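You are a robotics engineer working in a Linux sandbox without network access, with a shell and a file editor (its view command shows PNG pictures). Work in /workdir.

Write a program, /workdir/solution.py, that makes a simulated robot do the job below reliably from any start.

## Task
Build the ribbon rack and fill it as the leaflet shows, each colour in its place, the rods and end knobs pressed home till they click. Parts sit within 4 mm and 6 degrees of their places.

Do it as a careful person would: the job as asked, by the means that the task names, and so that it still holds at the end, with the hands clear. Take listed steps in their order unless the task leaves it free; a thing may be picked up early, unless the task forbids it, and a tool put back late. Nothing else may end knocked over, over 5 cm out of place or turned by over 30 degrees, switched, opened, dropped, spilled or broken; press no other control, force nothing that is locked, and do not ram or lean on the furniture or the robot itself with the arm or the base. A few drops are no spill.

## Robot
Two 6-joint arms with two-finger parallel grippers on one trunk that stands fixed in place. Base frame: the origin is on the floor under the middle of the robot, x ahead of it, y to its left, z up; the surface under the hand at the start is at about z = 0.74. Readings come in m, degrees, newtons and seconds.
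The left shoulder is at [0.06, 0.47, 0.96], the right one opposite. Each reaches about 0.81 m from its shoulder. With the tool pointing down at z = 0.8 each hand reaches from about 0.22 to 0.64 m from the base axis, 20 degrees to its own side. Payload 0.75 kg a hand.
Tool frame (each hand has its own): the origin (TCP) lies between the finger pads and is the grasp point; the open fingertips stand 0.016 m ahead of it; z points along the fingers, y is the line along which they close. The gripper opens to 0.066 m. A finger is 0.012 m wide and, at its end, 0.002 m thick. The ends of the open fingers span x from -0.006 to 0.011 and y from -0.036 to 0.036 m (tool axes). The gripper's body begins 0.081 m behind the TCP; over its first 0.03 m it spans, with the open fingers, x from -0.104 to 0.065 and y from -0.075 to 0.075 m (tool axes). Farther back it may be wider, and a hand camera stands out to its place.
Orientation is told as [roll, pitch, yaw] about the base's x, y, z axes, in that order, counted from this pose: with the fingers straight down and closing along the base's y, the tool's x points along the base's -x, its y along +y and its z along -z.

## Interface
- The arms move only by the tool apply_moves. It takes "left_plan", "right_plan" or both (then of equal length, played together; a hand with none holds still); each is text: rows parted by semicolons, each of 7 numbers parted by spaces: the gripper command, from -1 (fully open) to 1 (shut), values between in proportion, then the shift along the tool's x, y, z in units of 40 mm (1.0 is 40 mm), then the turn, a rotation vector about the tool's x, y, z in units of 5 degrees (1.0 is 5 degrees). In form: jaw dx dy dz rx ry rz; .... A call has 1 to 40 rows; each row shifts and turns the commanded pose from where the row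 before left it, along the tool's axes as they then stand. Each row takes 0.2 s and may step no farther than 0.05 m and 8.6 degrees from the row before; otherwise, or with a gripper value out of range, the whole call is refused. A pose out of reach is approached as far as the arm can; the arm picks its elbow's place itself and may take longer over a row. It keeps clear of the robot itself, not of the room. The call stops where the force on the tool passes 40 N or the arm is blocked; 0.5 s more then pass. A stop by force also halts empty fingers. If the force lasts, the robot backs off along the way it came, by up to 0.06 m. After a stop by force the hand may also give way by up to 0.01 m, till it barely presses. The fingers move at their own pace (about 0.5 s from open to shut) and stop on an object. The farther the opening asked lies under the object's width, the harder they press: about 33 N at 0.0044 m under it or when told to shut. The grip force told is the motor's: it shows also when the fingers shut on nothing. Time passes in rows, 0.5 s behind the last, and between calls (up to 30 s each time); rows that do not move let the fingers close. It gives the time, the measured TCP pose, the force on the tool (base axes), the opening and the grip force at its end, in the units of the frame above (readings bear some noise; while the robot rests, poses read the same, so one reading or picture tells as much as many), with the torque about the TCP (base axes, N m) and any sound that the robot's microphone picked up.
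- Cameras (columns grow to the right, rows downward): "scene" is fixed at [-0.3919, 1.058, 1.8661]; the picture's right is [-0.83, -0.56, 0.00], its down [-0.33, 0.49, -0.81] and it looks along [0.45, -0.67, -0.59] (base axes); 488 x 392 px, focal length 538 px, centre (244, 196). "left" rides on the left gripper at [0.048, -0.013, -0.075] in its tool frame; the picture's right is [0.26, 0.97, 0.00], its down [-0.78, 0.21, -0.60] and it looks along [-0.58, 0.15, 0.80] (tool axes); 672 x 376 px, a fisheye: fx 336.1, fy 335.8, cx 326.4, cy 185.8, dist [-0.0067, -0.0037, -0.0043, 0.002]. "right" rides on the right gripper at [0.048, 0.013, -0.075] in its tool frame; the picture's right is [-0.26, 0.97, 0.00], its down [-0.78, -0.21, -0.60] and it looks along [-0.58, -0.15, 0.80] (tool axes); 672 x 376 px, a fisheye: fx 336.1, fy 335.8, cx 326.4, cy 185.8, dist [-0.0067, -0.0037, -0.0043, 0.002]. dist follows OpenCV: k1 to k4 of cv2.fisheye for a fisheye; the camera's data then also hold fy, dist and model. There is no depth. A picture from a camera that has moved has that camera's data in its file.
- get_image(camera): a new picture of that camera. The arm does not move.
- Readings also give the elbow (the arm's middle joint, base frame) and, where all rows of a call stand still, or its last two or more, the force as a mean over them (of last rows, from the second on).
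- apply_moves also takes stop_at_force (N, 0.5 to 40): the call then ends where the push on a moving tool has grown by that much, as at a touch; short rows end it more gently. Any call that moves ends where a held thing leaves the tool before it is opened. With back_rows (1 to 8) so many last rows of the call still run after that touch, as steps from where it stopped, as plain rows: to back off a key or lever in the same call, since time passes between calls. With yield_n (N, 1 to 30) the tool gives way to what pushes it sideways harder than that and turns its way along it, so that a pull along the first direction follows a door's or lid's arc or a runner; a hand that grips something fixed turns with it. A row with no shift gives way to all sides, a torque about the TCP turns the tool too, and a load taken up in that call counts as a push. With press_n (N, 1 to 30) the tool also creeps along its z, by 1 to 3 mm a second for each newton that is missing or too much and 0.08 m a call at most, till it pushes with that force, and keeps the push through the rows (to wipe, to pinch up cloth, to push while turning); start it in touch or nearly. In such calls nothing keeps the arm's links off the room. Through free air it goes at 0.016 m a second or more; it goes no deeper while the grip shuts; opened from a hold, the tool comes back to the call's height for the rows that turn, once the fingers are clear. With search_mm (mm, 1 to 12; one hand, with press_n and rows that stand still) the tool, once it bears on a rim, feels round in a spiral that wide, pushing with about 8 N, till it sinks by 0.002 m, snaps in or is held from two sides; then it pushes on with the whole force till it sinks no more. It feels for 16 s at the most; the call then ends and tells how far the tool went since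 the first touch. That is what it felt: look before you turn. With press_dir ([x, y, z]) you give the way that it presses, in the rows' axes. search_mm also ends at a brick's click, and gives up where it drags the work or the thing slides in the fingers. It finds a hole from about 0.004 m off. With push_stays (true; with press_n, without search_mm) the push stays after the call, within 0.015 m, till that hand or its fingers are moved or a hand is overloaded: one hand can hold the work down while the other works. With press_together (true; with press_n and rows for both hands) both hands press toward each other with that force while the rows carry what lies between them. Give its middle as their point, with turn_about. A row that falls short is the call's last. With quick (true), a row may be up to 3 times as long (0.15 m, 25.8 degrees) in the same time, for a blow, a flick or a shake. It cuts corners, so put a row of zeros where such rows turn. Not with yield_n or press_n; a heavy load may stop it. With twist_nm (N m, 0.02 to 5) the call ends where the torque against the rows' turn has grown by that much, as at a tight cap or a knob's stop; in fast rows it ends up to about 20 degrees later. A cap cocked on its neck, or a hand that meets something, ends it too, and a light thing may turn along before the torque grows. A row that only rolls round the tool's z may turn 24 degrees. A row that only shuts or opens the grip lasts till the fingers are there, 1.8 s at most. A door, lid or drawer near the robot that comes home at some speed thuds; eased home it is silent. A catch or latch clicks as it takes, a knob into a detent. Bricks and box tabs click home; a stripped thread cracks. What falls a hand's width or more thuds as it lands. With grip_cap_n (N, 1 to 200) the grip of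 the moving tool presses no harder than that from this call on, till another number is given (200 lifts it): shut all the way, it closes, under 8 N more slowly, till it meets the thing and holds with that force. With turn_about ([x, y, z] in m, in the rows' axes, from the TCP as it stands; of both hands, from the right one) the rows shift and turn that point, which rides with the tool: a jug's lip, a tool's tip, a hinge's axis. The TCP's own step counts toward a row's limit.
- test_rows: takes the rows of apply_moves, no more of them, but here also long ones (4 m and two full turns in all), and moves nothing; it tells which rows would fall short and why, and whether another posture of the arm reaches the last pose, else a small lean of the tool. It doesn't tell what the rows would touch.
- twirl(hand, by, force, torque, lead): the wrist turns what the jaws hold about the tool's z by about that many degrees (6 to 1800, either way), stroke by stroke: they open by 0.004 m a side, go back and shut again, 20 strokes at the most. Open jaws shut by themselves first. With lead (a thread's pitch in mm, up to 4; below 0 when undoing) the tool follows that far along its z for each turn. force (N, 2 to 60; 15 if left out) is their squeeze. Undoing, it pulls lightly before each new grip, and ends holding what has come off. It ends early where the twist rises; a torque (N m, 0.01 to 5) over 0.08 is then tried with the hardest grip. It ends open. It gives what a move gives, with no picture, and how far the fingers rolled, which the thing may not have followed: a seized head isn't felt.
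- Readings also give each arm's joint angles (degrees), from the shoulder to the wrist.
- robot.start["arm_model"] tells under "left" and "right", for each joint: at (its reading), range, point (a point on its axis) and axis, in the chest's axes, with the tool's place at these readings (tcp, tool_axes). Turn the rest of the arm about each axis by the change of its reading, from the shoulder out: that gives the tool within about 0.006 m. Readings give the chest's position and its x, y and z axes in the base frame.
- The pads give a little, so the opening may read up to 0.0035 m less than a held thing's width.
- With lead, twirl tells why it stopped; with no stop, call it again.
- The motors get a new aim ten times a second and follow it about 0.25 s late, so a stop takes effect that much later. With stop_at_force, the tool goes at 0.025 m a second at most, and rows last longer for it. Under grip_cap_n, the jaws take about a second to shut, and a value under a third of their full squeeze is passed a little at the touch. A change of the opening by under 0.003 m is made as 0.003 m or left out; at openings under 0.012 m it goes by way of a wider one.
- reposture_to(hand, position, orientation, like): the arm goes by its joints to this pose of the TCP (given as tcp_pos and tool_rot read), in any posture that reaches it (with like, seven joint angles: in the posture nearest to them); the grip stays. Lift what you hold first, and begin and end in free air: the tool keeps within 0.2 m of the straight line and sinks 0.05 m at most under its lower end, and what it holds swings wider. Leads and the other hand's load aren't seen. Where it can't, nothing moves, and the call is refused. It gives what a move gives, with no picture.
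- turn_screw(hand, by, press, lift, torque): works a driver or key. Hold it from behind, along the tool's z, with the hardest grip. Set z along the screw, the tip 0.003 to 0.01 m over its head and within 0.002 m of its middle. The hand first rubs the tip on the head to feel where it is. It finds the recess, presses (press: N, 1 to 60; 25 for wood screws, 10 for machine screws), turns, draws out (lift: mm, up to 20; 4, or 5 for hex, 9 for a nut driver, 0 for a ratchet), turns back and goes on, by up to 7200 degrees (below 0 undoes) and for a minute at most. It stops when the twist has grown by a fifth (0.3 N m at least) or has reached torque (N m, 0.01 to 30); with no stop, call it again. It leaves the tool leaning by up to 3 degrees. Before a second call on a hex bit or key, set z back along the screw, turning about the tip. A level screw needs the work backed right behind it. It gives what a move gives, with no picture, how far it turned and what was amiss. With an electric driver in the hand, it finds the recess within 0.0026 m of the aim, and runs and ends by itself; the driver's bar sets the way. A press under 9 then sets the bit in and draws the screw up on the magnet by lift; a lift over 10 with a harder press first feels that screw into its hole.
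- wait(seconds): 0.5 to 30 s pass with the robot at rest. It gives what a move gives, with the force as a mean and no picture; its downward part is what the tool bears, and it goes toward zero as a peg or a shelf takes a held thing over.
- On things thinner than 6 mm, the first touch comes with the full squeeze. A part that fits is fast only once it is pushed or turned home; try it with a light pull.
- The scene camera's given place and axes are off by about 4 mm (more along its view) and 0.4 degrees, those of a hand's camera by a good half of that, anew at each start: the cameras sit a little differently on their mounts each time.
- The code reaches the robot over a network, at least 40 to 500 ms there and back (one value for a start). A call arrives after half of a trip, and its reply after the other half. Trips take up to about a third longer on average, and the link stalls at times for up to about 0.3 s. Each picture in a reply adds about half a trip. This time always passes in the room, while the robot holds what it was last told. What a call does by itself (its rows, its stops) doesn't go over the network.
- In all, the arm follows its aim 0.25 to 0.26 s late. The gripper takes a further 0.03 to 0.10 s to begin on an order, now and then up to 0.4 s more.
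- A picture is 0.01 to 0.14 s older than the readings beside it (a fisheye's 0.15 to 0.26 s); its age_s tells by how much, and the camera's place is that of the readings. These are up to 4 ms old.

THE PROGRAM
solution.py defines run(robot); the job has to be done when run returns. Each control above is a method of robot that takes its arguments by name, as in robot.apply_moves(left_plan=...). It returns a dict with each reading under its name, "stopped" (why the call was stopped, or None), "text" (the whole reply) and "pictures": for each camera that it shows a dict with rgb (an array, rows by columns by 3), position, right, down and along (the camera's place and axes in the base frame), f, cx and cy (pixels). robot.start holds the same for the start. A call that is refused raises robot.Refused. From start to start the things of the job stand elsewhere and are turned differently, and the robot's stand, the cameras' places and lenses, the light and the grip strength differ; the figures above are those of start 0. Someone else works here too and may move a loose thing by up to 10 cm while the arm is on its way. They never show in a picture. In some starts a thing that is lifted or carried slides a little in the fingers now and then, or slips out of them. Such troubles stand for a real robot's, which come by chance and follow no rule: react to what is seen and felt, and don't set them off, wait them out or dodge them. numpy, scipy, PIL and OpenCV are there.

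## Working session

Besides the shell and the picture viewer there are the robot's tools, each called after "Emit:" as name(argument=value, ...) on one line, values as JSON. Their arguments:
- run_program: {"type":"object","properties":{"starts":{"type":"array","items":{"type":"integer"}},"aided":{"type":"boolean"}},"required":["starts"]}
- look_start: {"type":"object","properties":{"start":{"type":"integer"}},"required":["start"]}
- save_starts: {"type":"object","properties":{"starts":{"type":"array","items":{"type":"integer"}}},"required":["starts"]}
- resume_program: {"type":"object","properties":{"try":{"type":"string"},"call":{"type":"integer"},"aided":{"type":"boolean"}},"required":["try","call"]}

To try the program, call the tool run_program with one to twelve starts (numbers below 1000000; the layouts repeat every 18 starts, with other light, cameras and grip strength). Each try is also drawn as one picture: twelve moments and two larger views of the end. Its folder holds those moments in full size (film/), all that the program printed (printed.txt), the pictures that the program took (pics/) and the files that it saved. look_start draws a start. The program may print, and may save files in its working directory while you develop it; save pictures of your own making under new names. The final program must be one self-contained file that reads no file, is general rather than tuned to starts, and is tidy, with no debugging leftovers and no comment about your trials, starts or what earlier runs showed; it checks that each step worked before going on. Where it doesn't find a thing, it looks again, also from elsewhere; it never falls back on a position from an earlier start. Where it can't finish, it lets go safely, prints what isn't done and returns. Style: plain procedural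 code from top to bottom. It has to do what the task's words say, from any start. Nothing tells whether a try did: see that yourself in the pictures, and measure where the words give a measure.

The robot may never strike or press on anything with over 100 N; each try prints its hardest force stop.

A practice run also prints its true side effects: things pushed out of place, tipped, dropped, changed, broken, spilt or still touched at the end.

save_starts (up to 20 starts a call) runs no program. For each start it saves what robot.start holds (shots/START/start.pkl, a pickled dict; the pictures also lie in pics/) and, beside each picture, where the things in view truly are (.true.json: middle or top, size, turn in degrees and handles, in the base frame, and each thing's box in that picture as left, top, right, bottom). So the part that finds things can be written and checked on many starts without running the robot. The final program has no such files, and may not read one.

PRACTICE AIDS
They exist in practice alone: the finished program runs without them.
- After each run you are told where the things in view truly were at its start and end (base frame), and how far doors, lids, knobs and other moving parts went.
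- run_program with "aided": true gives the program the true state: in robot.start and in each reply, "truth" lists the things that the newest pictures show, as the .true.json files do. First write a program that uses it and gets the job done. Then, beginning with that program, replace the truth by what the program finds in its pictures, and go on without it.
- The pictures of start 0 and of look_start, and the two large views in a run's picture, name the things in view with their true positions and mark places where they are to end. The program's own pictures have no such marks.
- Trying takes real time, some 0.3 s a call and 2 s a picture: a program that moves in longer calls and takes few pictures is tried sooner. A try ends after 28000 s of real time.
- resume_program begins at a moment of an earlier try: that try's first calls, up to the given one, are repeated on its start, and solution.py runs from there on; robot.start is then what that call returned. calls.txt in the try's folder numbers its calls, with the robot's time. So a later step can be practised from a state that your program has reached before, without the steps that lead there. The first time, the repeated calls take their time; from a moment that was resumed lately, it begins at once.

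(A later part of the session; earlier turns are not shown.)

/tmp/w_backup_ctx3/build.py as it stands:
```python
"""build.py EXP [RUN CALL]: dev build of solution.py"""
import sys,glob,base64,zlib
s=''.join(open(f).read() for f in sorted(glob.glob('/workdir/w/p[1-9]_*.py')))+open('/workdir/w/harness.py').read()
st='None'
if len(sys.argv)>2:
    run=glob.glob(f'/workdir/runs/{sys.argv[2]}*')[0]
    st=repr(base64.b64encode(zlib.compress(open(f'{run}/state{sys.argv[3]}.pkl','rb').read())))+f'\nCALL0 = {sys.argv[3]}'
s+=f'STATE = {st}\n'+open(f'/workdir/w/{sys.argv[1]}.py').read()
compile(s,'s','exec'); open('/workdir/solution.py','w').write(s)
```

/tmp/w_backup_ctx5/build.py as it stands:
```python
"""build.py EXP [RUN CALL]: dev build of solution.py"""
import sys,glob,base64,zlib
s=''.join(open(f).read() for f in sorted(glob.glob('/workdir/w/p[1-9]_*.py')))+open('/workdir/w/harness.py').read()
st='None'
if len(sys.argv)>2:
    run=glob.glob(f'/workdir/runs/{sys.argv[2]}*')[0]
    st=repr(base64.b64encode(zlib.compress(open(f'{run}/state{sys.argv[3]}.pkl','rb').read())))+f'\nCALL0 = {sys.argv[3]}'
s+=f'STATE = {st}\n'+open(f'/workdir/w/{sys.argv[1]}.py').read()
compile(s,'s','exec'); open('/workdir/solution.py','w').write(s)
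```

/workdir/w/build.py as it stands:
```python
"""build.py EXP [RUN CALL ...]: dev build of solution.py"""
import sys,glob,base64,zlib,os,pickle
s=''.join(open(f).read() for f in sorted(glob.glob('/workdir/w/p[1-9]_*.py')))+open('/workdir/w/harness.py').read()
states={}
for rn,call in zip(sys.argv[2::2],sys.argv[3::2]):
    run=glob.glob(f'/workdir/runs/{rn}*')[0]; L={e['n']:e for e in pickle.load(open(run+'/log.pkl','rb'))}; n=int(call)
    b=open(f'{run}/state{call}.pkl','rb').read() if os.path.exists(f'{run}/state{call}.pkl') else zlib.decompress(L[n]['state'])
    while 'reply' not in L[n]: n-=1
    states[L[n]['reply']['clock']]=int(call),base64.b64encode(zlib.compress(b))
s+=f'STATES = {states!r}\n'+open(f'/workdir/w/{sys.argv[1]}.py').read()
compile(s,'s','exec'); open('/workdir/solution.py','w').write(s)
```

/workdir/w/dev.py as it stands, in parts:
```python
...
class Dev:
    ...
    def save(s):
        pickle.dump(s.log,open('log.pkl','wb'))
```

View /workdir/w/a.png

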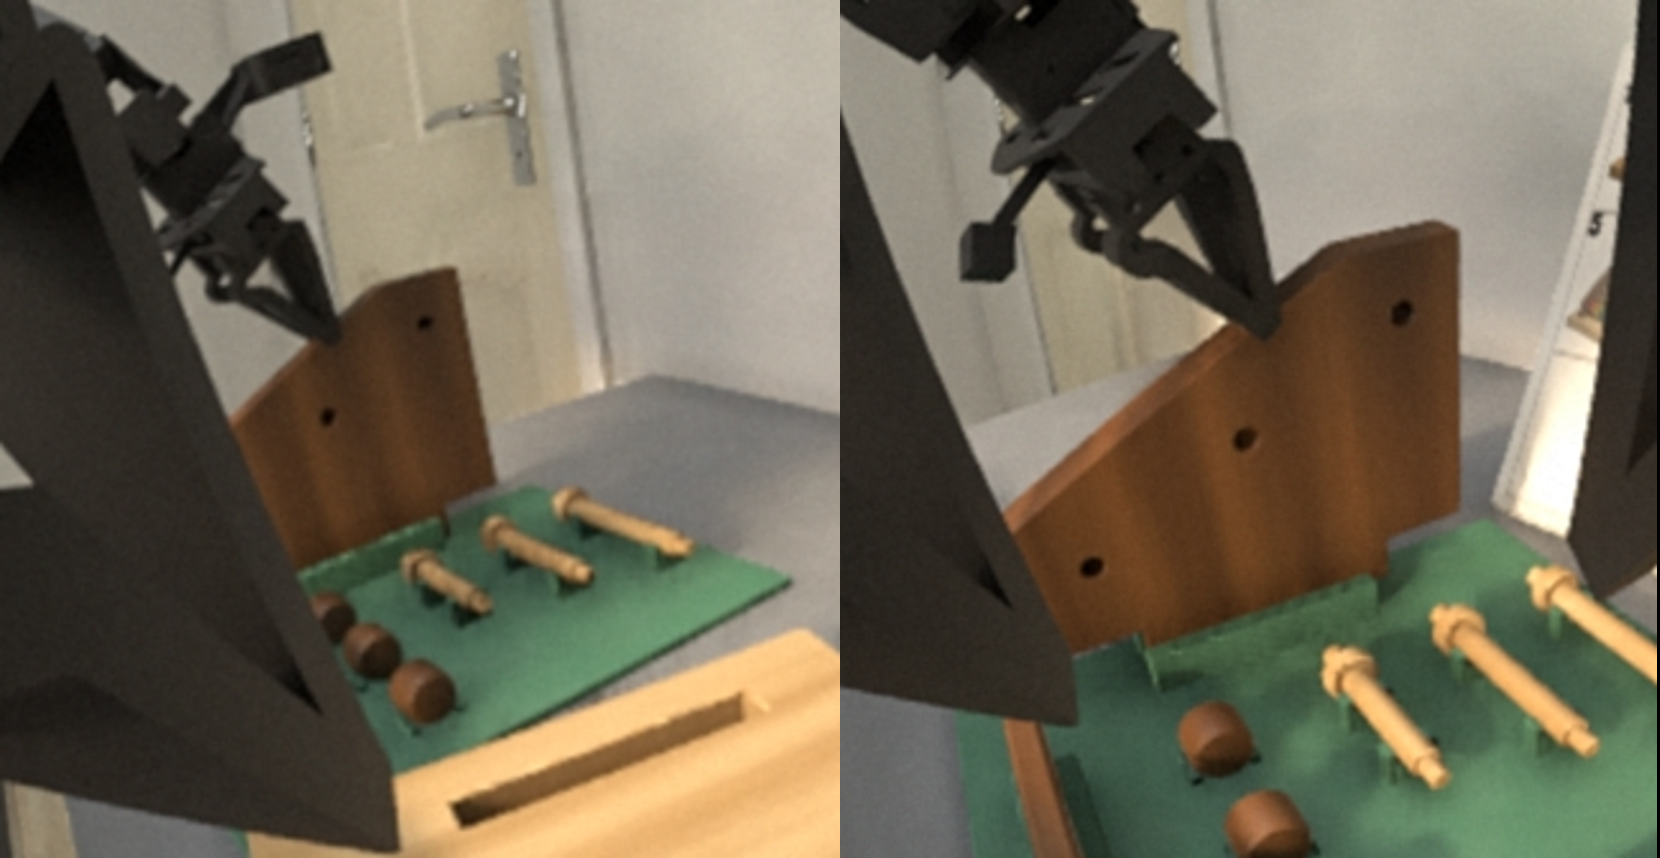

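```bash
cd /workdir/w; cat harness.py; python3 build.py x15
```

```text
# ---------------------------------------------------------------- dev harness
import pickle, time, traceback, base64, zlib
np.set_printoptions(precision=2, suppress=True, linewidth=200)
LOG, TXT = [], open('log.txt', 'w')
def log(*a): print(*a, file=TXT, flush=True)
def tw(T): return to_twist(T) * np.r_[[1e3] * 3, [1 / DEG] * 3]
def wtw(A, B):
    "B relative to A, in room axes"
    return np.r_[(B[:3, 3] - A[:3, 3]) * 1e3, rotation_vector(B[:3, :3] @ A[:3, :3].T) / DEG]
def sup(view): return ' '.join(f"{n.replace('finger','f').replace('spool ','s').replace(' ','').replace('left','').replace('right','')}:{c:.0f}/{s:.2f}" for n,m in view['marks'].items() for c,s in [support(m)] if 'finger' not in n or s<0.85)
def dump():
    return pickle.dumps(({n: {k: v for k, v in t.items() if k != 'shape'} | {'colour': t['shape'] and t['shape']['colour']} for n, t in things.items()}, arms, {k: v for k, v in world.items() if k not in ('robot', 'reply')}))
def undump(b):
    T, A, W = pickle.loads(b)
    new = np.concatenate([np.r_[things[n]['at']] for n in T] + [np.r_[arms[h]['at']] for h in A]); old = np.concatenate([np.r_[t.pop('at')] for t in list(T.values()) + list(A.values())])
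    C = np.zeros_like(world['cov']); C[np.ix_(new, new)] = W['cov'][np.ix_(old, old)]; W['cov'] = C
    for n, t in T.items():
        c = t.pop('colour'); things[n].update(t)
        if c: things[n]['shape']['colour'] = c
    for h in A: arms[h].update(A[h])
    world.update(W)
class Rec:
    def __init__(s, robot): s.robot = robot; s.start = robot.start; s.Refused = robot.Refused; s.n = CALL0; s.p = 0
    def __getattr__(s, name):
        def f(**kw):
            r = getattr(s.robot, name)(**kw); s.n += 1
            if name == 'get_image':
                p = dict(r['pictures'][kw['camera']]); cv2.imwrite(f'v{s.n:04d}.png', p.pop('rgb')[:, :, ::-1])
                LOG.append(dict(n=s.n, name=name, hand=kw['camera'], picture=p, truth=r.get('truth')))
            else:
                LOG.append(dict(n=s.n, name=name, kw=kw, reply={k: v for k, v in r.items() if k != 'pictures'}, aim={h: arms[h]['aim'] for h in HANDS}, ways={h: arms[h]['ways'] for h in HANDS}))
                snd = [l for l in r['text'].split('\n') if 'sound' in l.lower() or 'hear' in l.lower()]
                snd += [l for l in r['text'].split('\n') if 'out of reach' in l]
                if snd or r['stopped']: log('  #%d' % s.n, 'STOP' if r['stopped'] else '', r['stopped'] or '', *snd)
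            return r
        return f
CALL0 = 0
_make_view, _follow, _drive, _try_poses = make_view, follow, drive, try_poses
def make_view(hand, picture):
    v = _make_view(hand, picture); v['log'] = LOG[-1]; v['log']['state'] = zlib.compress(dump(), 1) if KEEP else None; return v
KEEP = True
def follow(views, names):
    r = _follow(views, names)
    for view in views: view['log']['marks'] = view['marks']; view['log']['names'] = list(names); log('  #%d' % view['log']['n'], view['hand'][0], 'see', sup(view))
    return r
def try_poses(views, name, candidates, cov):
    r = _try_poses(views, name, candidates, cov); view = views[0]; view['log']['marks'] = view['marks']; log('  #%d' % view['log']['n'], view['hand'][0], 'see try', name, len(candidates), tw(where(name)).round(), 'all %d/%.2f' % support(r.get(name, NO_MARKS)), sup(view)); return r
def drive(paths, *a, **k):
    _drive(paths, *a, **k); r = world['reply']
    for h, p in paths.items():
        log('  #%d' % world['robot'].n, h[0], 't%.0f' % r['clock'], 'n%d' % len(p), 'at', (where(h)[:3, 3] * 1e3).round(0), 'err', wtw(p[-1], where(h)).round(1) if p else '', 'F', r[h + '_wrist_force'], 'gap %.1f' % (r[h + '_finger_gap'] * 1e3), 'g', r[h + '_grip_force'])
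def mark(tag):
    n = world['robot'].n; log('==', tag, 'call', n); open(f'state{n}.pkl', 'wb').write(dump())
def run(robot):
    t = time.time(); robot = Rec(robot)
    try:
        start_arms(robot); add_parts()
        if STATES:
            robot.n, STATE = STATES[min(STATES, key=lambda c: abs(c - robot.start['clock']))]
            undump(zlib.decompress(base64.b64decode(STATE))); take_reply(robot.start)
        main()
    except Exception:
        log(traceback.format_exc()); print(traceback.format_exc()[-600:])
    finally:
        mark('end'); pickle.dump(LOG, open('log.pkl', 'wb')); print('calls', robot.n, 'real %.0f' % (time.time() - t))
```

Emit:
resume_program(try="042_start358", call=87)

```text
start 358: the program ran to its end; ended at 156 s after 3 calls; force stops 0; side effects: spool rack upright is still touched; picture: runs/043_start358/film.png
truly, at the start (base frame, m): rack base middle [0.402, -0.153, 0.754], turned 96.0 degrees; rack upright middle [0.405, 0.249, 0.828], turned 3.0 degrees; ribbon spool middle [0.4, -0.428, 0.774], turned 4.0 degrees; ribbon spool middle [0.502, -0.477, 0.774], turned 4.0 degrees; ribbon spool middle [0.302, -0.436, 0.774], turned 4.0 degrees; ribbon spool middle [0.493, -0.365, 0.774], turned 4.0 degrees; ribbon spool middle [0.408, -0.54, 0.774], turned 4.0 degrees; ribbon spool middle [0.306, -0.492, 0.774], turned 4.0 degrees; ribbon spool middle [0.497, -0.421, 0.774], turned 4.0 degrees; ribbon spool middle [0.31, -0.547, 0.774], turned 4.0 degrees; ribbon spool middle [0.395, -0.373, 0.774], turned 4.0 degrees; ribbon spool middle [0.506, -0.533, 0.774], turned 4.0 degrees; ribbon spool middle [0.298, -0.38, 0.774], turned 4.0 degrees; ribbon spool middle [0.404, -0.484, 0.774], turned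 4.0 degrees; guide bar middle [0.3, 0.123, 0.768], turned -87.0 degrees; long rod middle [0.531, 0.141, 0.762], turned 3.0 degrees
truly, at the end (base frame, m): rack base middle [0.368, -0.116, 0.754], turned -101.0 degrees; rack upright middle [0.407, 0.252, 0.828], turned 3.0 degrees; ribbon spool middle [0.4, -0.428, 0.774], turned 4.0 degrees; ribbon spool middle [0.502, -0.477, 0.774], turned 4.0 degrees; ribbon spool middle [0.302, -0.436, 0.774], turned 4.0 degrees; ribbon spool middle [0.493, -0.365, 0.774], turned 4.0 degrees; ribbon spool middle [0.408, -0.54, 0.774], turned 4.0 degrees; ribbon spool middle [0.306, -0.492, 0.774], turned 4.0 degrees; ribbon spool middle [0.497, -0.421, 0.774], turned 4.0 degrees; ribbon spool middle [0.31, -0.547, 0.774], turned 4.0 degrees; ribbon spool middle [0.395, -0.373, 0.774], turned 4.0 degrees; ribbon spool middle [0.506, -0.533, 0.774], turned 4.0 degrees; ribbon spool middle [0.298, -0.38, 0.774], turned 4.0 degrees; ribbon spool middle [0.404, -0.484, 0.774], turned 4.0 degrees; guide bar middle [0.301, 0.126, 0.768], turned -87.0 degrees; long rod middle [0.532, 0.144, 0.762], turned 3.0 degrees
{'left_tcp_pos': [0.4229, 0.2598, 0.8571], 'left_tool_rot': [0.5, -34.4, 5.2], 'left_wrist_force': [-4.6, 3.6, 1.5], 'left_mean force': [-4.45, 3.03, 1.71], 'left_wrist_torque': [0.04, 0.08, 0.03], 'left_finger_gap': 0.0176, 'left_grip_force': 32.5, 'left_joint angles': [41.6, 13.3, 0.0, 122.7, -54.4, 30.9, 91.6], "left joints allow a turn about the tool's z of": [260.0, -80.0]}
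calls 3 real 4
```

Emit:
resume_program(try="042_start358", call=88)

```text
start 358: the program ran to its end; ended at 158 s after 3 calls; force stops 0; side effects: spool rack upright is still touched; picture: runs/044_start358/film.png
truly, at the start (base frame, m): rack base middle [0.402, -0.153, 0.754], turned 96.0 degrees; rack upright middle [0.405, 0.249, 0.828], turned 3.0 degrees; ribbon spool middle [0.4, -0.428, 0.774], turned 4.0 degrees; ribbon spool middle [0.502, -0.477, 0.774], turned 4.0 degrees; ribbon spool middle [0.302, -0.436, 0.774], turned 4.0 degrees; ribbon spool middle [0.493, -0.365, 0.774], turned 4.0 degrees; ribbon spool middle [0.408, -0.54, 0.774], turned 4.0 degrees; ribbon spool middle [0.306, -0.492, 0.774], turned 4.0 degrees; ribbon spool middle [0.497, -0.421, 0.774], turned 4.0 degrees; ribbon spool middle [0.31, -0.547, 0.774], turned 4.0 degrees; ribbon spool middle [0.395, -0.373, 0.774], turned 4.0 degrees; ribbon spool middle [0.506, -0.533, 0.774], turned 4.0 degrees; ribbon spool middle [0.298, -0.38, 0.774], turned 4.0 degrees; ribbon spool middle [0.404, -0.484, 0.774], turned 4.0 degrees; guide bar middle [0.3, 0.123, 0.768], turned -87.0 degrees; long rod middle [0.531, 0.141, 0.762], turned 3.0 degrees
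truly, at the end (base frame, m): rack base middle [0.368, -0.116, 0.754], turned -101.0 degrees; rack upright middle [0.406, 0.253, 0.867], turned 3.0 degrees; ribbon spool middle [0.4, -0.428, 0.774], turned 4.0 degrees; ribbon spool middle [0.502, -0.477, 0.774], turned 4.0 degrees; ribbon spool middle [0.302, -0.436, 0.774], turned 4.0 degrees; ribbon spool middle [0.493, -0.365, 0.774], turned 4.0 degrees; ribbon spool middle [0.408, -0.54, 0.774], turned 4.0 degrees; ribbon spool middle [0.306, -0.492, 0.774], turned 4.0 degrees; ribbon spool middle [0.497, -0.421, 0.774], turned 4.0 degrees; ribbon spool middle [0.31, -0.547, 0.774], turned 4.0 degrees; ribbon spool middle [0.395, -0.373, 0.774], turned 4.0 degrees; ribbon spool middle [0.506, -0.533, 0.774], turned 4.0 degrees; ribbon spool middle [0.298, -0.38, 0.774], turned 4.0 degrees; ribbon spool middle [0.404, -0.484, 0.774], turned 4.0 degrees; guide bar middle [0.301, 0.126, 0.768], turned -87.0 degrees; long rod middle [0.532, 0.144, 0.762], turned 3.0 degrees
{'left_tcp_pos': [0.4212, 0.2608, 0.8951], 'left_tool_rot': [0.6, -33.8, 5.4], 'left_wrist_force': [-0.2, 1.0, -7.2], 'left_mean force': [-0.25, 0.3, -6.91], 'left_wrist_torque': [-0.07, -0.05, -0.07], 'left_finger_gap': 0.0176, 'left_grip_force': 32.5, 'left_joint angles': [41.5, 8.0, 0.0, 120.7, -44.7, 35.9, 80.5], "left joints allow a turn about the tool's z of": [250.0, -90.0]}
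calls 3 real 3
```

Emit:
resume_program(try="042_start358", call=89)

```text
start 358: the program ran to its end; ended at 161 s after 3 calls; force stops 0; side effects: spool rack upright is still touched; picture: runs/045_start358/film.png
truly, at the start (base frame, m): rack base middle [0.402, -0.153, 0.754], turned 96.0 degrees; rack upright middle [0.405, 0.249, 0.828], turned 3.0 degrees; ribbon spool middle [0.4, -0.428, 0.774], turned 4.0 degrees; ribbon spool middle [0.502, -0.477, 0.774], turned 4.0 degrees; ribbon spool middle [0.302, -0.436, 0.774], turned 4.0 degrees; ribbon spool middle [0.493, -0.365, 0.774], turned 4.0 degrees; ribbon spool middle [0.408, -0.54, 0.774], turned 4.0 degrees; ribbon spool middle [0.306, -0.492, 0.774], turned 4.0 degrees; ribbon spool middle [0.497, -0.421, 0.774], turned 4.0 degrees; ribbon spool middle [0.31, -0.547, 0.774], turned 4.0 degrees; ribbon spool middle [0.395, -0.373, 0.774], turned 4.0 degrees; ribbon spool middle [0.506, -0.533, 0.774], turned 4.0 degrees; ribbon spool middle [0.298, -0.38, 0.774], turned 4.0 degrees; ribbon spool middle [0.404, -0.484, 0.774], turned 4.0 degrees; guide bar middle [0.3, 0.123, 0.768], turned -87.0 degrees; long rod middle [0.531, 0.141, 0.762], turned 3.0 degrees
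truly, at the end (base frame, m): rack base middle [0.368, -0.116, 0.754], turned -101.0 degrees; rack upright middle [0.407, 0.252, 0.869], turned 3.0 degrees; ribbon spool middle [0.4, -0.428, 0.774], turned 4.0 degrees; ribbon spool middle [0.502, -0.477, 0.774], turned 4.0 degrees; ribbon spool middle [0.302, -0.436, 0.774], turned 4.0 degrees; ribbon spool middle [0.493, -0.365, 0.774], turned 4.0 degrees; ribbon spool middle [0.408, -0.54, 0.774], turned 4.0 degrees; ribbon spool middle [0.306, -0.492, 0.774], turned 4.0 degrees; ribbon spool middle [0.497, -0.421, 0.774], turned 4.0 degrees; ribbon spool middle [0.31, -0.547, 0.774], turned 4.0 degrees; ribbon spool middle [0.395, -0.373, 0.774], turned 4.0 degrees; ribbon spool middle [0.506, -0.533, 0.774], turned 4.0 degrees; ribbon spool middle [0.298, -0.38, 0.774], turned 4.0 degrees; ribbon spool middle [0.404, -0.484, 0.774], turned 4.0 degrees; guide bar middle [0.301, 0.126, 0.768], turned -87.0 degrees; long rod middle [0.532, 0.144, 0.762], turned 3.0 degrees
{'left_tcp_pos': [0.422, 0.2598, 0.8968], 'left_tool_rot': [0.4, -34.0, 5.5], 'left_wrist_force': [0.4, 0.3, -6.6], 'left_mean force': [0.5, -0.33, -6.5], 'left_wrist_torque': [-0.06, -0.05, -0.06], 'left_finger_gap': 0.0176, 'left_grip_force': 32.5, 'left_joint angles': [41.5, 7.9, 0.0, 120.5, -44.7, 35.9, 80.4]}
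calls 3 real 3
```

```bash
cd /workdir/w; cat p5_move.py p6_plan.py
```

```text
# ---------------------------------------------------------------- moving
# A joint rests short of its command: it sags under the arm's weight, and friction holds it within a band.
# A second filter follows the commanded pose, the sags and the bands, and the commands lead by that lag.

LAG = np.array([-2.6, -1.5, -1.0, -1.0, 0.15, 1.04, 0.43, 0.16, 0.21, 0.13])     # four sags a metre, six bands
LAG_SPREAD = np.array([0.35, 0.5, 2.0, 2.0, 0.03, 0.12, 0.07, 0.04, 0.04, 0.04])
AIM_NOISE = spread(0.55, 0.15)
STIFFNESS = np.array([2.8, 4.2, 4.0, 1.15, 2.7, 0.23])                           # N m a degree
OPEN = 66 * MM


class Trouble(Exception):
    """A step has not worked."""


def start_arms(robot):
    start_filter(robot.start)
    world.update(robot=robot, reply=robot.start)
    for hand, arm in arms.items():
        arm.update(opening=OPEN, ways=np.zeros(6), lag=LAG, weight=0, push=np.zeros(6), sighted=False,
                   lag_cov=np.diag(np.r_[np.zeros(6), LAG_SPREAD] ** 2))
        reset_aim(hand, resting_aim(hand), 0.7)


def joint_twists(hand, q):
    """The tool's twist in the room for a degree of each joint."""
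    _, points, axes = links(hand, q)
    return np.column_stack([np.cross(points, axes), axes]).T * DEG


def lag_slopes(hand, q, ways):
    T, points, axes = links(hand, q)
    lever = np.einsum("ij,ij->i", np.cross(Z, T[:3, 3] - T[:3, 2] * 0.1 - points), axes)
    return np.hstack([np.diag(lever)[:, 1:5], np.diag(ways * [1, 0.2 + 1.8 * lever[1], 1, 1, 1, 1])])


def lag(hand, q, ways):
    """By how many degrees the commands lie ahead of the joints."""
    arm = arms[hand]
    T = links(hand, q)[0]
    force = arm["push"][:3] + Z * arm["weight"]
    wrench = np.r_[force, np.cross(T[:3, 3], force) + arm["push"][3:]]
    return lag_slopes(hand, q, ways) @ arm["lag"] + wrench @ joint_twists(hand, q) / DEG / STIFFNESS


def push_with(hand, force=(0, 0, 0), point=(0, 0, 0), torque=(0, 0, 0)):
    """From now on the commands lead by as much as a hand needs for a force at a point of the room and a torque."""
    arms[hand]["push"] = np.r_[force, np.cross(point - where(hand)[:3, 3], force) + torque]


def resting_aim(hand):
    """The command that keeps an arm where it is."""
    q = joints_for(hand, arms[hand]["read"])
    return links(hand, q + lag(hand, q, np.zeros(6)))[0]


def reset_aim(hand, T, share):
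    """Takes T for the commanded pose, give or take a share of the bands and sags."""
    arm = arms[hand]
    q = joints_for(hand, T)
    A = joint_twists(hand, q) * share * (arm["lag"][4:] + 0.4)
    arm.update(aim=T, lag_cov=block_diag(A @ A.T, arm["lag_cov"][6:, 6:]))


def learn_lag(hand, before):
    """Corrects the lags by the joints that have clearly moved the way they were led."""
    arm = arms[hand]
    q = joints_for(hand, arm["read"])
    ahead = joints_for(hand, arm["aim"]) - q - lag(hand, q, np.zeros(6))
    beyond = abs(ahead) > lag(hand, q, np.ones(6)) - lag(hand, q, np.zeros(6)) + 0.2
    led = (arm["ways"] != 0) & ((abs(q - before) > 0.4) | arm["far"])
    arm["ways"], led = np.where(beyond & ~led, np.sign(ahead), arm["ways"]), led | beyond
    if not led.any():
        return
    to_joints = np.linalg.inv(joint_twists(hand, q))
    A = np.hstack([-to_joints, lag_slopes(hand, q, arm["ways"])])[led]
    noise = to_joints @ adjoint(arm["read"])
    noise = (noise @ AIM_NOISE @ noise.T + np.eye(6) * 0.06 ** 2)[np.ix_(led, led)]
    cov = arm["lag_cov"] + np.diag(np.r_[np.zeros(6), LAG_SPREAD * 0.06] ** 2)
    A0 = adjoint(arm["read"])
    cov[:6, :6] += A0 @ spread(0.1, 0.02) @ A0.T
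    miss = (joints_for(hand, arm["aim"]) - q - lag(hand, q, arm["ways"]))[led]
    if miss @ np.linalg.solve(A @ cov @ A.T + noise, miss) > 30:
        cov[:6, :6] += A0 @ spread(2, 0.4) @ A0.T
    gain = cov @ A.T @ np.linalg.inv(A @ cov @ A.T + noise)
    change = gain @ miss
    arm.update(aim=from_twist(change[:6]) @ arm["aim"], lag=arm["lag"] + change[6:], lag_cov=cov - gain @ A @ cov)


def reading_for(hand, T):
    """What the readings say when the tool is truly at T."""
    distance, angle = apart(where(hand), T)
    T = T @ from_twist(-to_twist(things[hand]["pose"]) * np.exp(-(distance + angle * 0.003) / 0.06))
    read = T
    for _ in range(3):
        read = read @ inverse(true_tool(hand, read)[0]) @ T
    return read


def line(A, B, step=30, twist=5):
    """Poses on the straight way from A to B, one for each row; step in mm, twist in degrees."""
    distance, angle = apart(A, B)
    count = int(max(distance / (step * MM), angle / twist)) + 1
    return [blend(A, B, (k + 1) / count) for k in range(count)]


def sweep(hand, A, B):
    """Poses on the way from A to B by the joints."""
    a, b = joints_for(hand, A), joints_for(hand, B)
    poses = [links(hand, a + (b - a) * part)[0] for part in np.linspace(0, 1, 7)]
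    distance, angle = np.sum([apart(P, Q) for P, Q in zip(poses, poses[1:])], axis=0)
    count = int(max(distance / 0.04, angle / 7.5)) + 1
    return [links(hand, a + (b - a) * (k + 1) / count)[0] for k in range(count - 1)] + [B]


def rows_for(hand, path, opening):
    """The rows that take the tool along a path of true poses."""
    arm, rows = arms[hand], []
    reached, ways, stretch = joints_for(hand, arm["read"]), np.zeros(6), np.zeros(6)
    for T in path:
        q = joints_for(hand, reading_for(hand, T))
        step = np.where(abs(q - reached) > 0.05, q - reached, 0)
        stretch = np.where(step * stretch < 0, step, stretch + step)
        ways, reached = np.sign(stretch), reached + step
        for aim in line(arm["aim"], links(hand, q + lag(hand, q, ways))[0], 49, 8.4):
            rows.append(np.r_[1 - 2 * opening / OPEN, to_twist(inverse(arm["aim"]) @ aim) / np.repeat([0.04, 5 * DEG], 3)])
            arm["aim"] = aim
    arm.update(ways=np.where(abs(stretch) > 0.5, ways, 0), far=abs(stretch) > 2)
    return rows


def held_by(hand):
    return next((name for name, thing in things.items() if thing["parent"] == hand and not name.startswith(hand)), None)


def listen(reply):
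    sounds = " ".join(row for row in reply["text"].split("\n") if row.startswith("heard"))
    world["clicked"] = world.get("clicked") or "snap" in sounds or "click" in sounds
    return reply


def take_reply(reply):
    world["reply"] = listen(reply)
    for hand in HANDS:
        note_pose(hand, read_pose(reply, hand))
        note_gap(hand, reply[hand + "_finger_gap"])


def drive(paths, openings=None, rest=2, free=True, **options):
    """Takes the hands along their paths of true poses. free: they are not meant to touch anything."""
    plans, before = {}, {hand: joints_for(hand, arms[hand]["read"]) for hand in paths}
    for hand, path in paths.items():
        arms[hand]["opening"] = (openings or {}).get(hand, arms[hand]["opening"])
        plans[hand] = rows_for(hand, path, arms[hand]["opening"])
    count = max(len(rows) for rows in plans.values()) + rest
    for hand, rows in plans.items():
        rows += [np.r_[1 - 2 * arms[hand]["opening"] / OPEN, np.zeros(6)]] * (count - len(rows))
    for first in range(0, count, 40):
        texts = {hand + "_plan": "; ".join(" ".join(f"{value:.6f}" for value in row) for row in rows[first:first + 40])
                 for hand, rows in plans.items()}
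        take_reply(world["robot"].apply_moves(**texts, **options))
        stopped, cut_short = world["reply"]["stopped"], any("out of reach" in key for key in world["reply"])
        for hand in HANDS:
            if stopped:
                reset_aim(hand, arms[hand]["read"], 0.7)
            elif cut_short and hand in paths:
                reset_aim(hand, resting_aim(hand), 4)
            name = held_by(hand)
            if name and arms[hand]["gap"] < 5 * MM:
                things[name].update(parent=None, pose=where(name), lost=True)
                arms[hand]["weight"] = 0
                raise Trouble(f"the {name} has slipped from the fingers")
        if stopped:
            raise Trouble(f"a move was stopped: {stopped}")
        if cut_short:
            return
    for hand in paths:
        if free:
            learn_lag(hand, before[hand])


def move(hand, T, step=30, **options):
    drive({hand: line(where(hand), T, step, min(5, step / 2))}, **options)


def grip(hand, opening, rest=3):
    drive({hand: []}, {hand: opening}, rest)


def snap(hand):
    view = make_view(hand, listen(world["robot"].get_image(camera=hand))["pictures"][hand])
    if not arms[hand]["sighted"]:
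        arms[hand]["sighted"] = find_eye(view) > 0.9
    return view


def look(hand, sought=()):
    return follow([snap(hand)], sought)


def tool_pose(p, yaw=0, pitch=0):
    """A pose with the fingers down, then swung forward by pitch and turned by yaw."""
    return pose(turn(Z, yaw) @ turn(Y, -pitch) @ DOWN, p)


# ---------------------------------------------------------------- free space

def depths(solid, points):
    """About how far points, in a solid's frame, lie outside it."""
    if "planes" in solid:
        return (points @ solid["planes"].T - solid["offsets"]).max(1)
    along = (points - solid["start"]) @ solid["axis"]
    across = np.linalg.norm(points - solid["start"] - np.outer(along, solid["axis"]), axis=1)
    return np.maximum(across - solid["radius"], np.maximum(-along, along - solid["length"]))


def skin(form):
    """Points spread over a shape's surface."""
    if "skin" not in form:
        found = []
        for solid in form["solids"]:
            cell, corners = np.clip(solid["reach"] / 6, 4 * MM, 14 * MM), solid["corners"]
            parts = np.linspace(0, 1, int(2 * solid["reach"] / cell) + 2)[:, None, None, None]
            points = np.vstack([corners, (corners[:, None] * parts + corners * (1 - parts)).reshape(-1, 3)])
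            points = points[depths(solid, points) > -MM]
            found.append(points[np.unique((points / cell).round(), axis=0, return_index=True)[1]])
        form["skin"] = np.vstack(found)
    return form["skin"]


def solids_of(parts):
    """The solids of some shapes at their poses, each with the room's pose in its frame; their middles and reaches."""
    found = [(solid, inverse(T), apply(T, solid["centre"])) for form, T in parts for solid in form["solids"]]
    return found, np.array([middle for _, _, middle in found]), np.array([solid["reach"] for solid, _, _ in found])


def obstacles(hand, but=()):
    """The solids that a hand has to keep clear of."""
    return solids_of([(thing["shape"], where(name)) for name, thing in things.items()
                      if thing["shape"] and not lost(name) and not riding(name, hand) and name not in but])


def hand_points(hand, opening, loaded=False):
    """Points of a hand and, if loaded, of what it holds, in the tool's frame."""
    points = [skin(things[hand]["shape"])]
    points += [skin(things[f"{hand} finger {side}"]["shape"]) + Y * side * opening / 2 for side in (-1, 1)]
    points += [apply(thing["pose"], skin(thing["shape"])) for name, thing in things.items()
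               if loaded and thing["parent"] == hand and not name.startswith(hand)]
    return np.vstack(points)


def clearance(points, around, enough=0.03, floor=TABLE):
    """How far points of the room stay from the table and from some obstacles, up to enough."""
    solids, middles, reaches = around
    least = min(enough, points[:, 2].min() - floor)
    outside = np.maximum(np.maximum(points.min(0) - middles, middles - points.max(0)), 0)
    for k in np.flatnonzero(np.linalg.norm(outside, axis=1) < reaches + enough):
        least = min(least, depths(solids[k][0], apply(solids[k][1], points)).min())
    return least


def arm_gap(hand, T, other_tool):
    """The distance between the middle lines of the two forearms and wrists, with the tools at these poses."""
    lines, parts = [], np.linspace(0, 1, 8)[:, None]
    for one, P in ((hand, T), (OTHER[hand], other_tool)):
        elbow, wrist = links(one, joints_for(one, P))[1][2:4]
        lines.append(np.vstack([wrist + (end - wrist) * parts for end in (elbow, apply(P, -0.08 * Z))]))
    return np.linalg.norm(lines[0][:, None] - lines[1], axis=2).min()


def raised(hand, T, height):
    """A pose lifted to a height, and drawn toward the shoulder where the arm needs that."""
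    T = moved(T, Z * max(0, height - T[2, 3]))
    inward = unit((shoulder(hand) - T[:3, 3]) * [1, 1, 0])
    return next((P for P in (moved(T, inward * k * 0.01) for k in range(20)) if ease(hand, P) > 2), T)


def route(hand, T, opening):
    """The lowest path to a pose that keeps well clear of everything."""
    here, around = where(hand), obstacles(hand)
    points, best = hand_points(hand, opening, True), None
    away = []
    if not held_by(hand) and clearance(apply(here, points), around) < 6 * MM:
        away = [P for P in line(here, here @ shift(0, 0, -35), 18) if ease(hand, P) > -4]
        here = away[-1] if away else here
    wanted = min([0.02] + [clearance(apply(P, points), around) - 2 * MM for P in (here, T)])
    gap = min([0.165] + [arm_gap(hand, P, where(OTHER[hand])) - 5 * MM for P in (here, T)])
    for height in (0, 0.86, 0.91, 0.96, 1.01, 1.06)[3 * any(map(lost, HOLDERS)):]:
        over = [raised(hand, P, height) if P[2, 3] < height else P for P in (here, T)]
        path = sweep(hand, *over)
        path = line(here, over[0], 35) * (over[0] is not here) + path + line(over[1], T, 35) * (over[1] is not T)
        checks = [blend(A, B, part) for A, B in zip([here] + path, path) for part in (0.5, 1)]
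        spare = min(clearance(apply(P, points), around) - min(0.02, wanted + 0.15 * min(apart(P, here)[0], apart(P, T)[0]))
                    for P in checks)
        spare = min([spare] + [(arm_gap(hand, P, where(OTHER[hand])) - gap) / 2 for P in path])
        if best is None or spare > best[0]:
            best = spare, path
        if spare >= 0:
            break
    return away + best[1]


def travel(goals, openings=None):
    """Takes hands to their goals through free space."""
    openings = openings or {}
    drive({hand: route(hand, T, max(arms[hand]["gap"], openings.get(hand, 0))) for hand, T in goals.items()}, openings)
    for hand, T in goals.items():
        if apart(where(hand), T)[0] > 0.03:
            raise Trouble(f"the {hand} hand has not got where it should")


def make_room(hand):
    """Takes a hand up to its own side."""
    T = tool_pose([0.3, -0.36 * SIDE[hand], 1.03], 20 * SIDE[hand], 10)
    if apart(where(hand), T)[0] > 0.03:
        travel({hand: T})


def clear_way(hand, T):
    """Takes the other hand away if it is near the way to a pose."""
    if min(arm_gap(hand, P, where(OTHER[hand])) for P in sweep(hand, where(hand), T)[1:] + [T]) < 0.2:
        make_room(OTHER[hand])


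def gaze(target, distance, azimuth, slant):
    """The tool's pose at which its camera has a target in the clear part of its picture."""
    R = tool_pose(target, azimuth, slant - 27)
    return R @ pose(None, -turn(Y, -27) @ Z * distance) @ shift(-48, 0, 75)


def bearing(hand, point):
    """The direction in which a point lies from a hand's shoulder."""
    way = point - shoulder(hand)
    return np.arctan2(way[1], way[0]) / DEG


def hand_solids(hand, G, opening):
    """A hand's solids as obstacles, with its tool at G."""
    parts = [(things[hand]["shape"], G)]
    parts += [(things[f"{hand} finger {side}"]["shape"], G @ pose(None, Y * side * opening / 2)) for side in (-1, 1)]
    return solids_of(parts)


def in_the_way(eye, target, around):
    """Whether an obstacle stands between an eye and a point, some way short of that point."""
    ray, length = unit(target - eye)[None], np.linalg.norm(target - eye) - 0.035
    return any(crosses(solid, apply(T, eye), ray @ T[:3, :3].T, np.array([length]))[0] for solid, T, _ in around[0])


def plan_gaze(hand, target, distance, azimuth, slant, other_tools=()):
    """A pose with a clear view of a target, near to the wanted one. other_tools: where the other hand will be."""
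    other = OTHER[hand]
    groups = [obstacles(hand, [name for name in things if other_tools and riding(name, other)])]
    groups += [hand_solids(other, T, OPEN) for T in other_tools]
    points, best = hand_points(hand, arms[hand]["gap"], True), (0, None)
    for cost, further, swung, tilted in sorted((further / 0.5 + abs(swung) / 200 + abs(tilted) / 120, further, swung, tilted)
                                               for further in (0, 0.05, 0.11) for swung in range(-90, 91, 15)
                                               for tilted in (-30, -15, 0, 12)):
        T = gaze(target, distance + further, azimuth + swung, slant + tilted)
        worth = min(ease(hand, T) / 15, 1) * np.exp(-cost)
        if worth > best[0]:
            worth *= min([(clearance(apply(T, points), group, 0.05) - 0.02) / 0.03 for group in groups]
                         + [(arm_gap(hand, T, P) - 0.16) / 0.05 for P in other_tools])
        if worth > best[0]:
            worth *= 0.3 if any(in_the_way(apply(T, [0.048, 0, -0.075]), target, group) for group in groups) else 1
            best = max(best, (worth, T), key=lambda option: option[0])
    if best[1] is None:
        raise Trouble(f"the {hand} hand finds no place to look from")
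    return best[1]
```

```bash
cd /workdir/w; ls ../runs/045_start358 ../runs/044_start358 ../runs/045_start358/pics; python3 - <<'E'
from PIL import Image
ims=[Image.open(f'../runs/{r}_start358/v000{k}.png').rotate(180) for r in ('043','044','045') for k in (1,2)]
W,H=ims[0].size
M=Image.new('RGB',(W*2,H*3))
for i,im in enumerate(ims): M.paste(im,((i%2)*W,(i//2)*H))
M.save('a.png')
E
```

```text
../runs/044_start358:
calls.txt
film
film.png
log.pkl
log.txt
pics
printed.txt
solution.py
state3.pkl
v0001.png
v0002.png
v0003.png

../runs/045_start358:
calls.txt
film
film.png
log.pkl
log.txt
pics
printed.txt
solution.py
state3.pkl
v0001.png
v0002.png
v0003.png

../runs/045_start358/pics:
112_left.json
112_left.png
113_right.json
113_right.png
114_scene.json
114_scene.png
```

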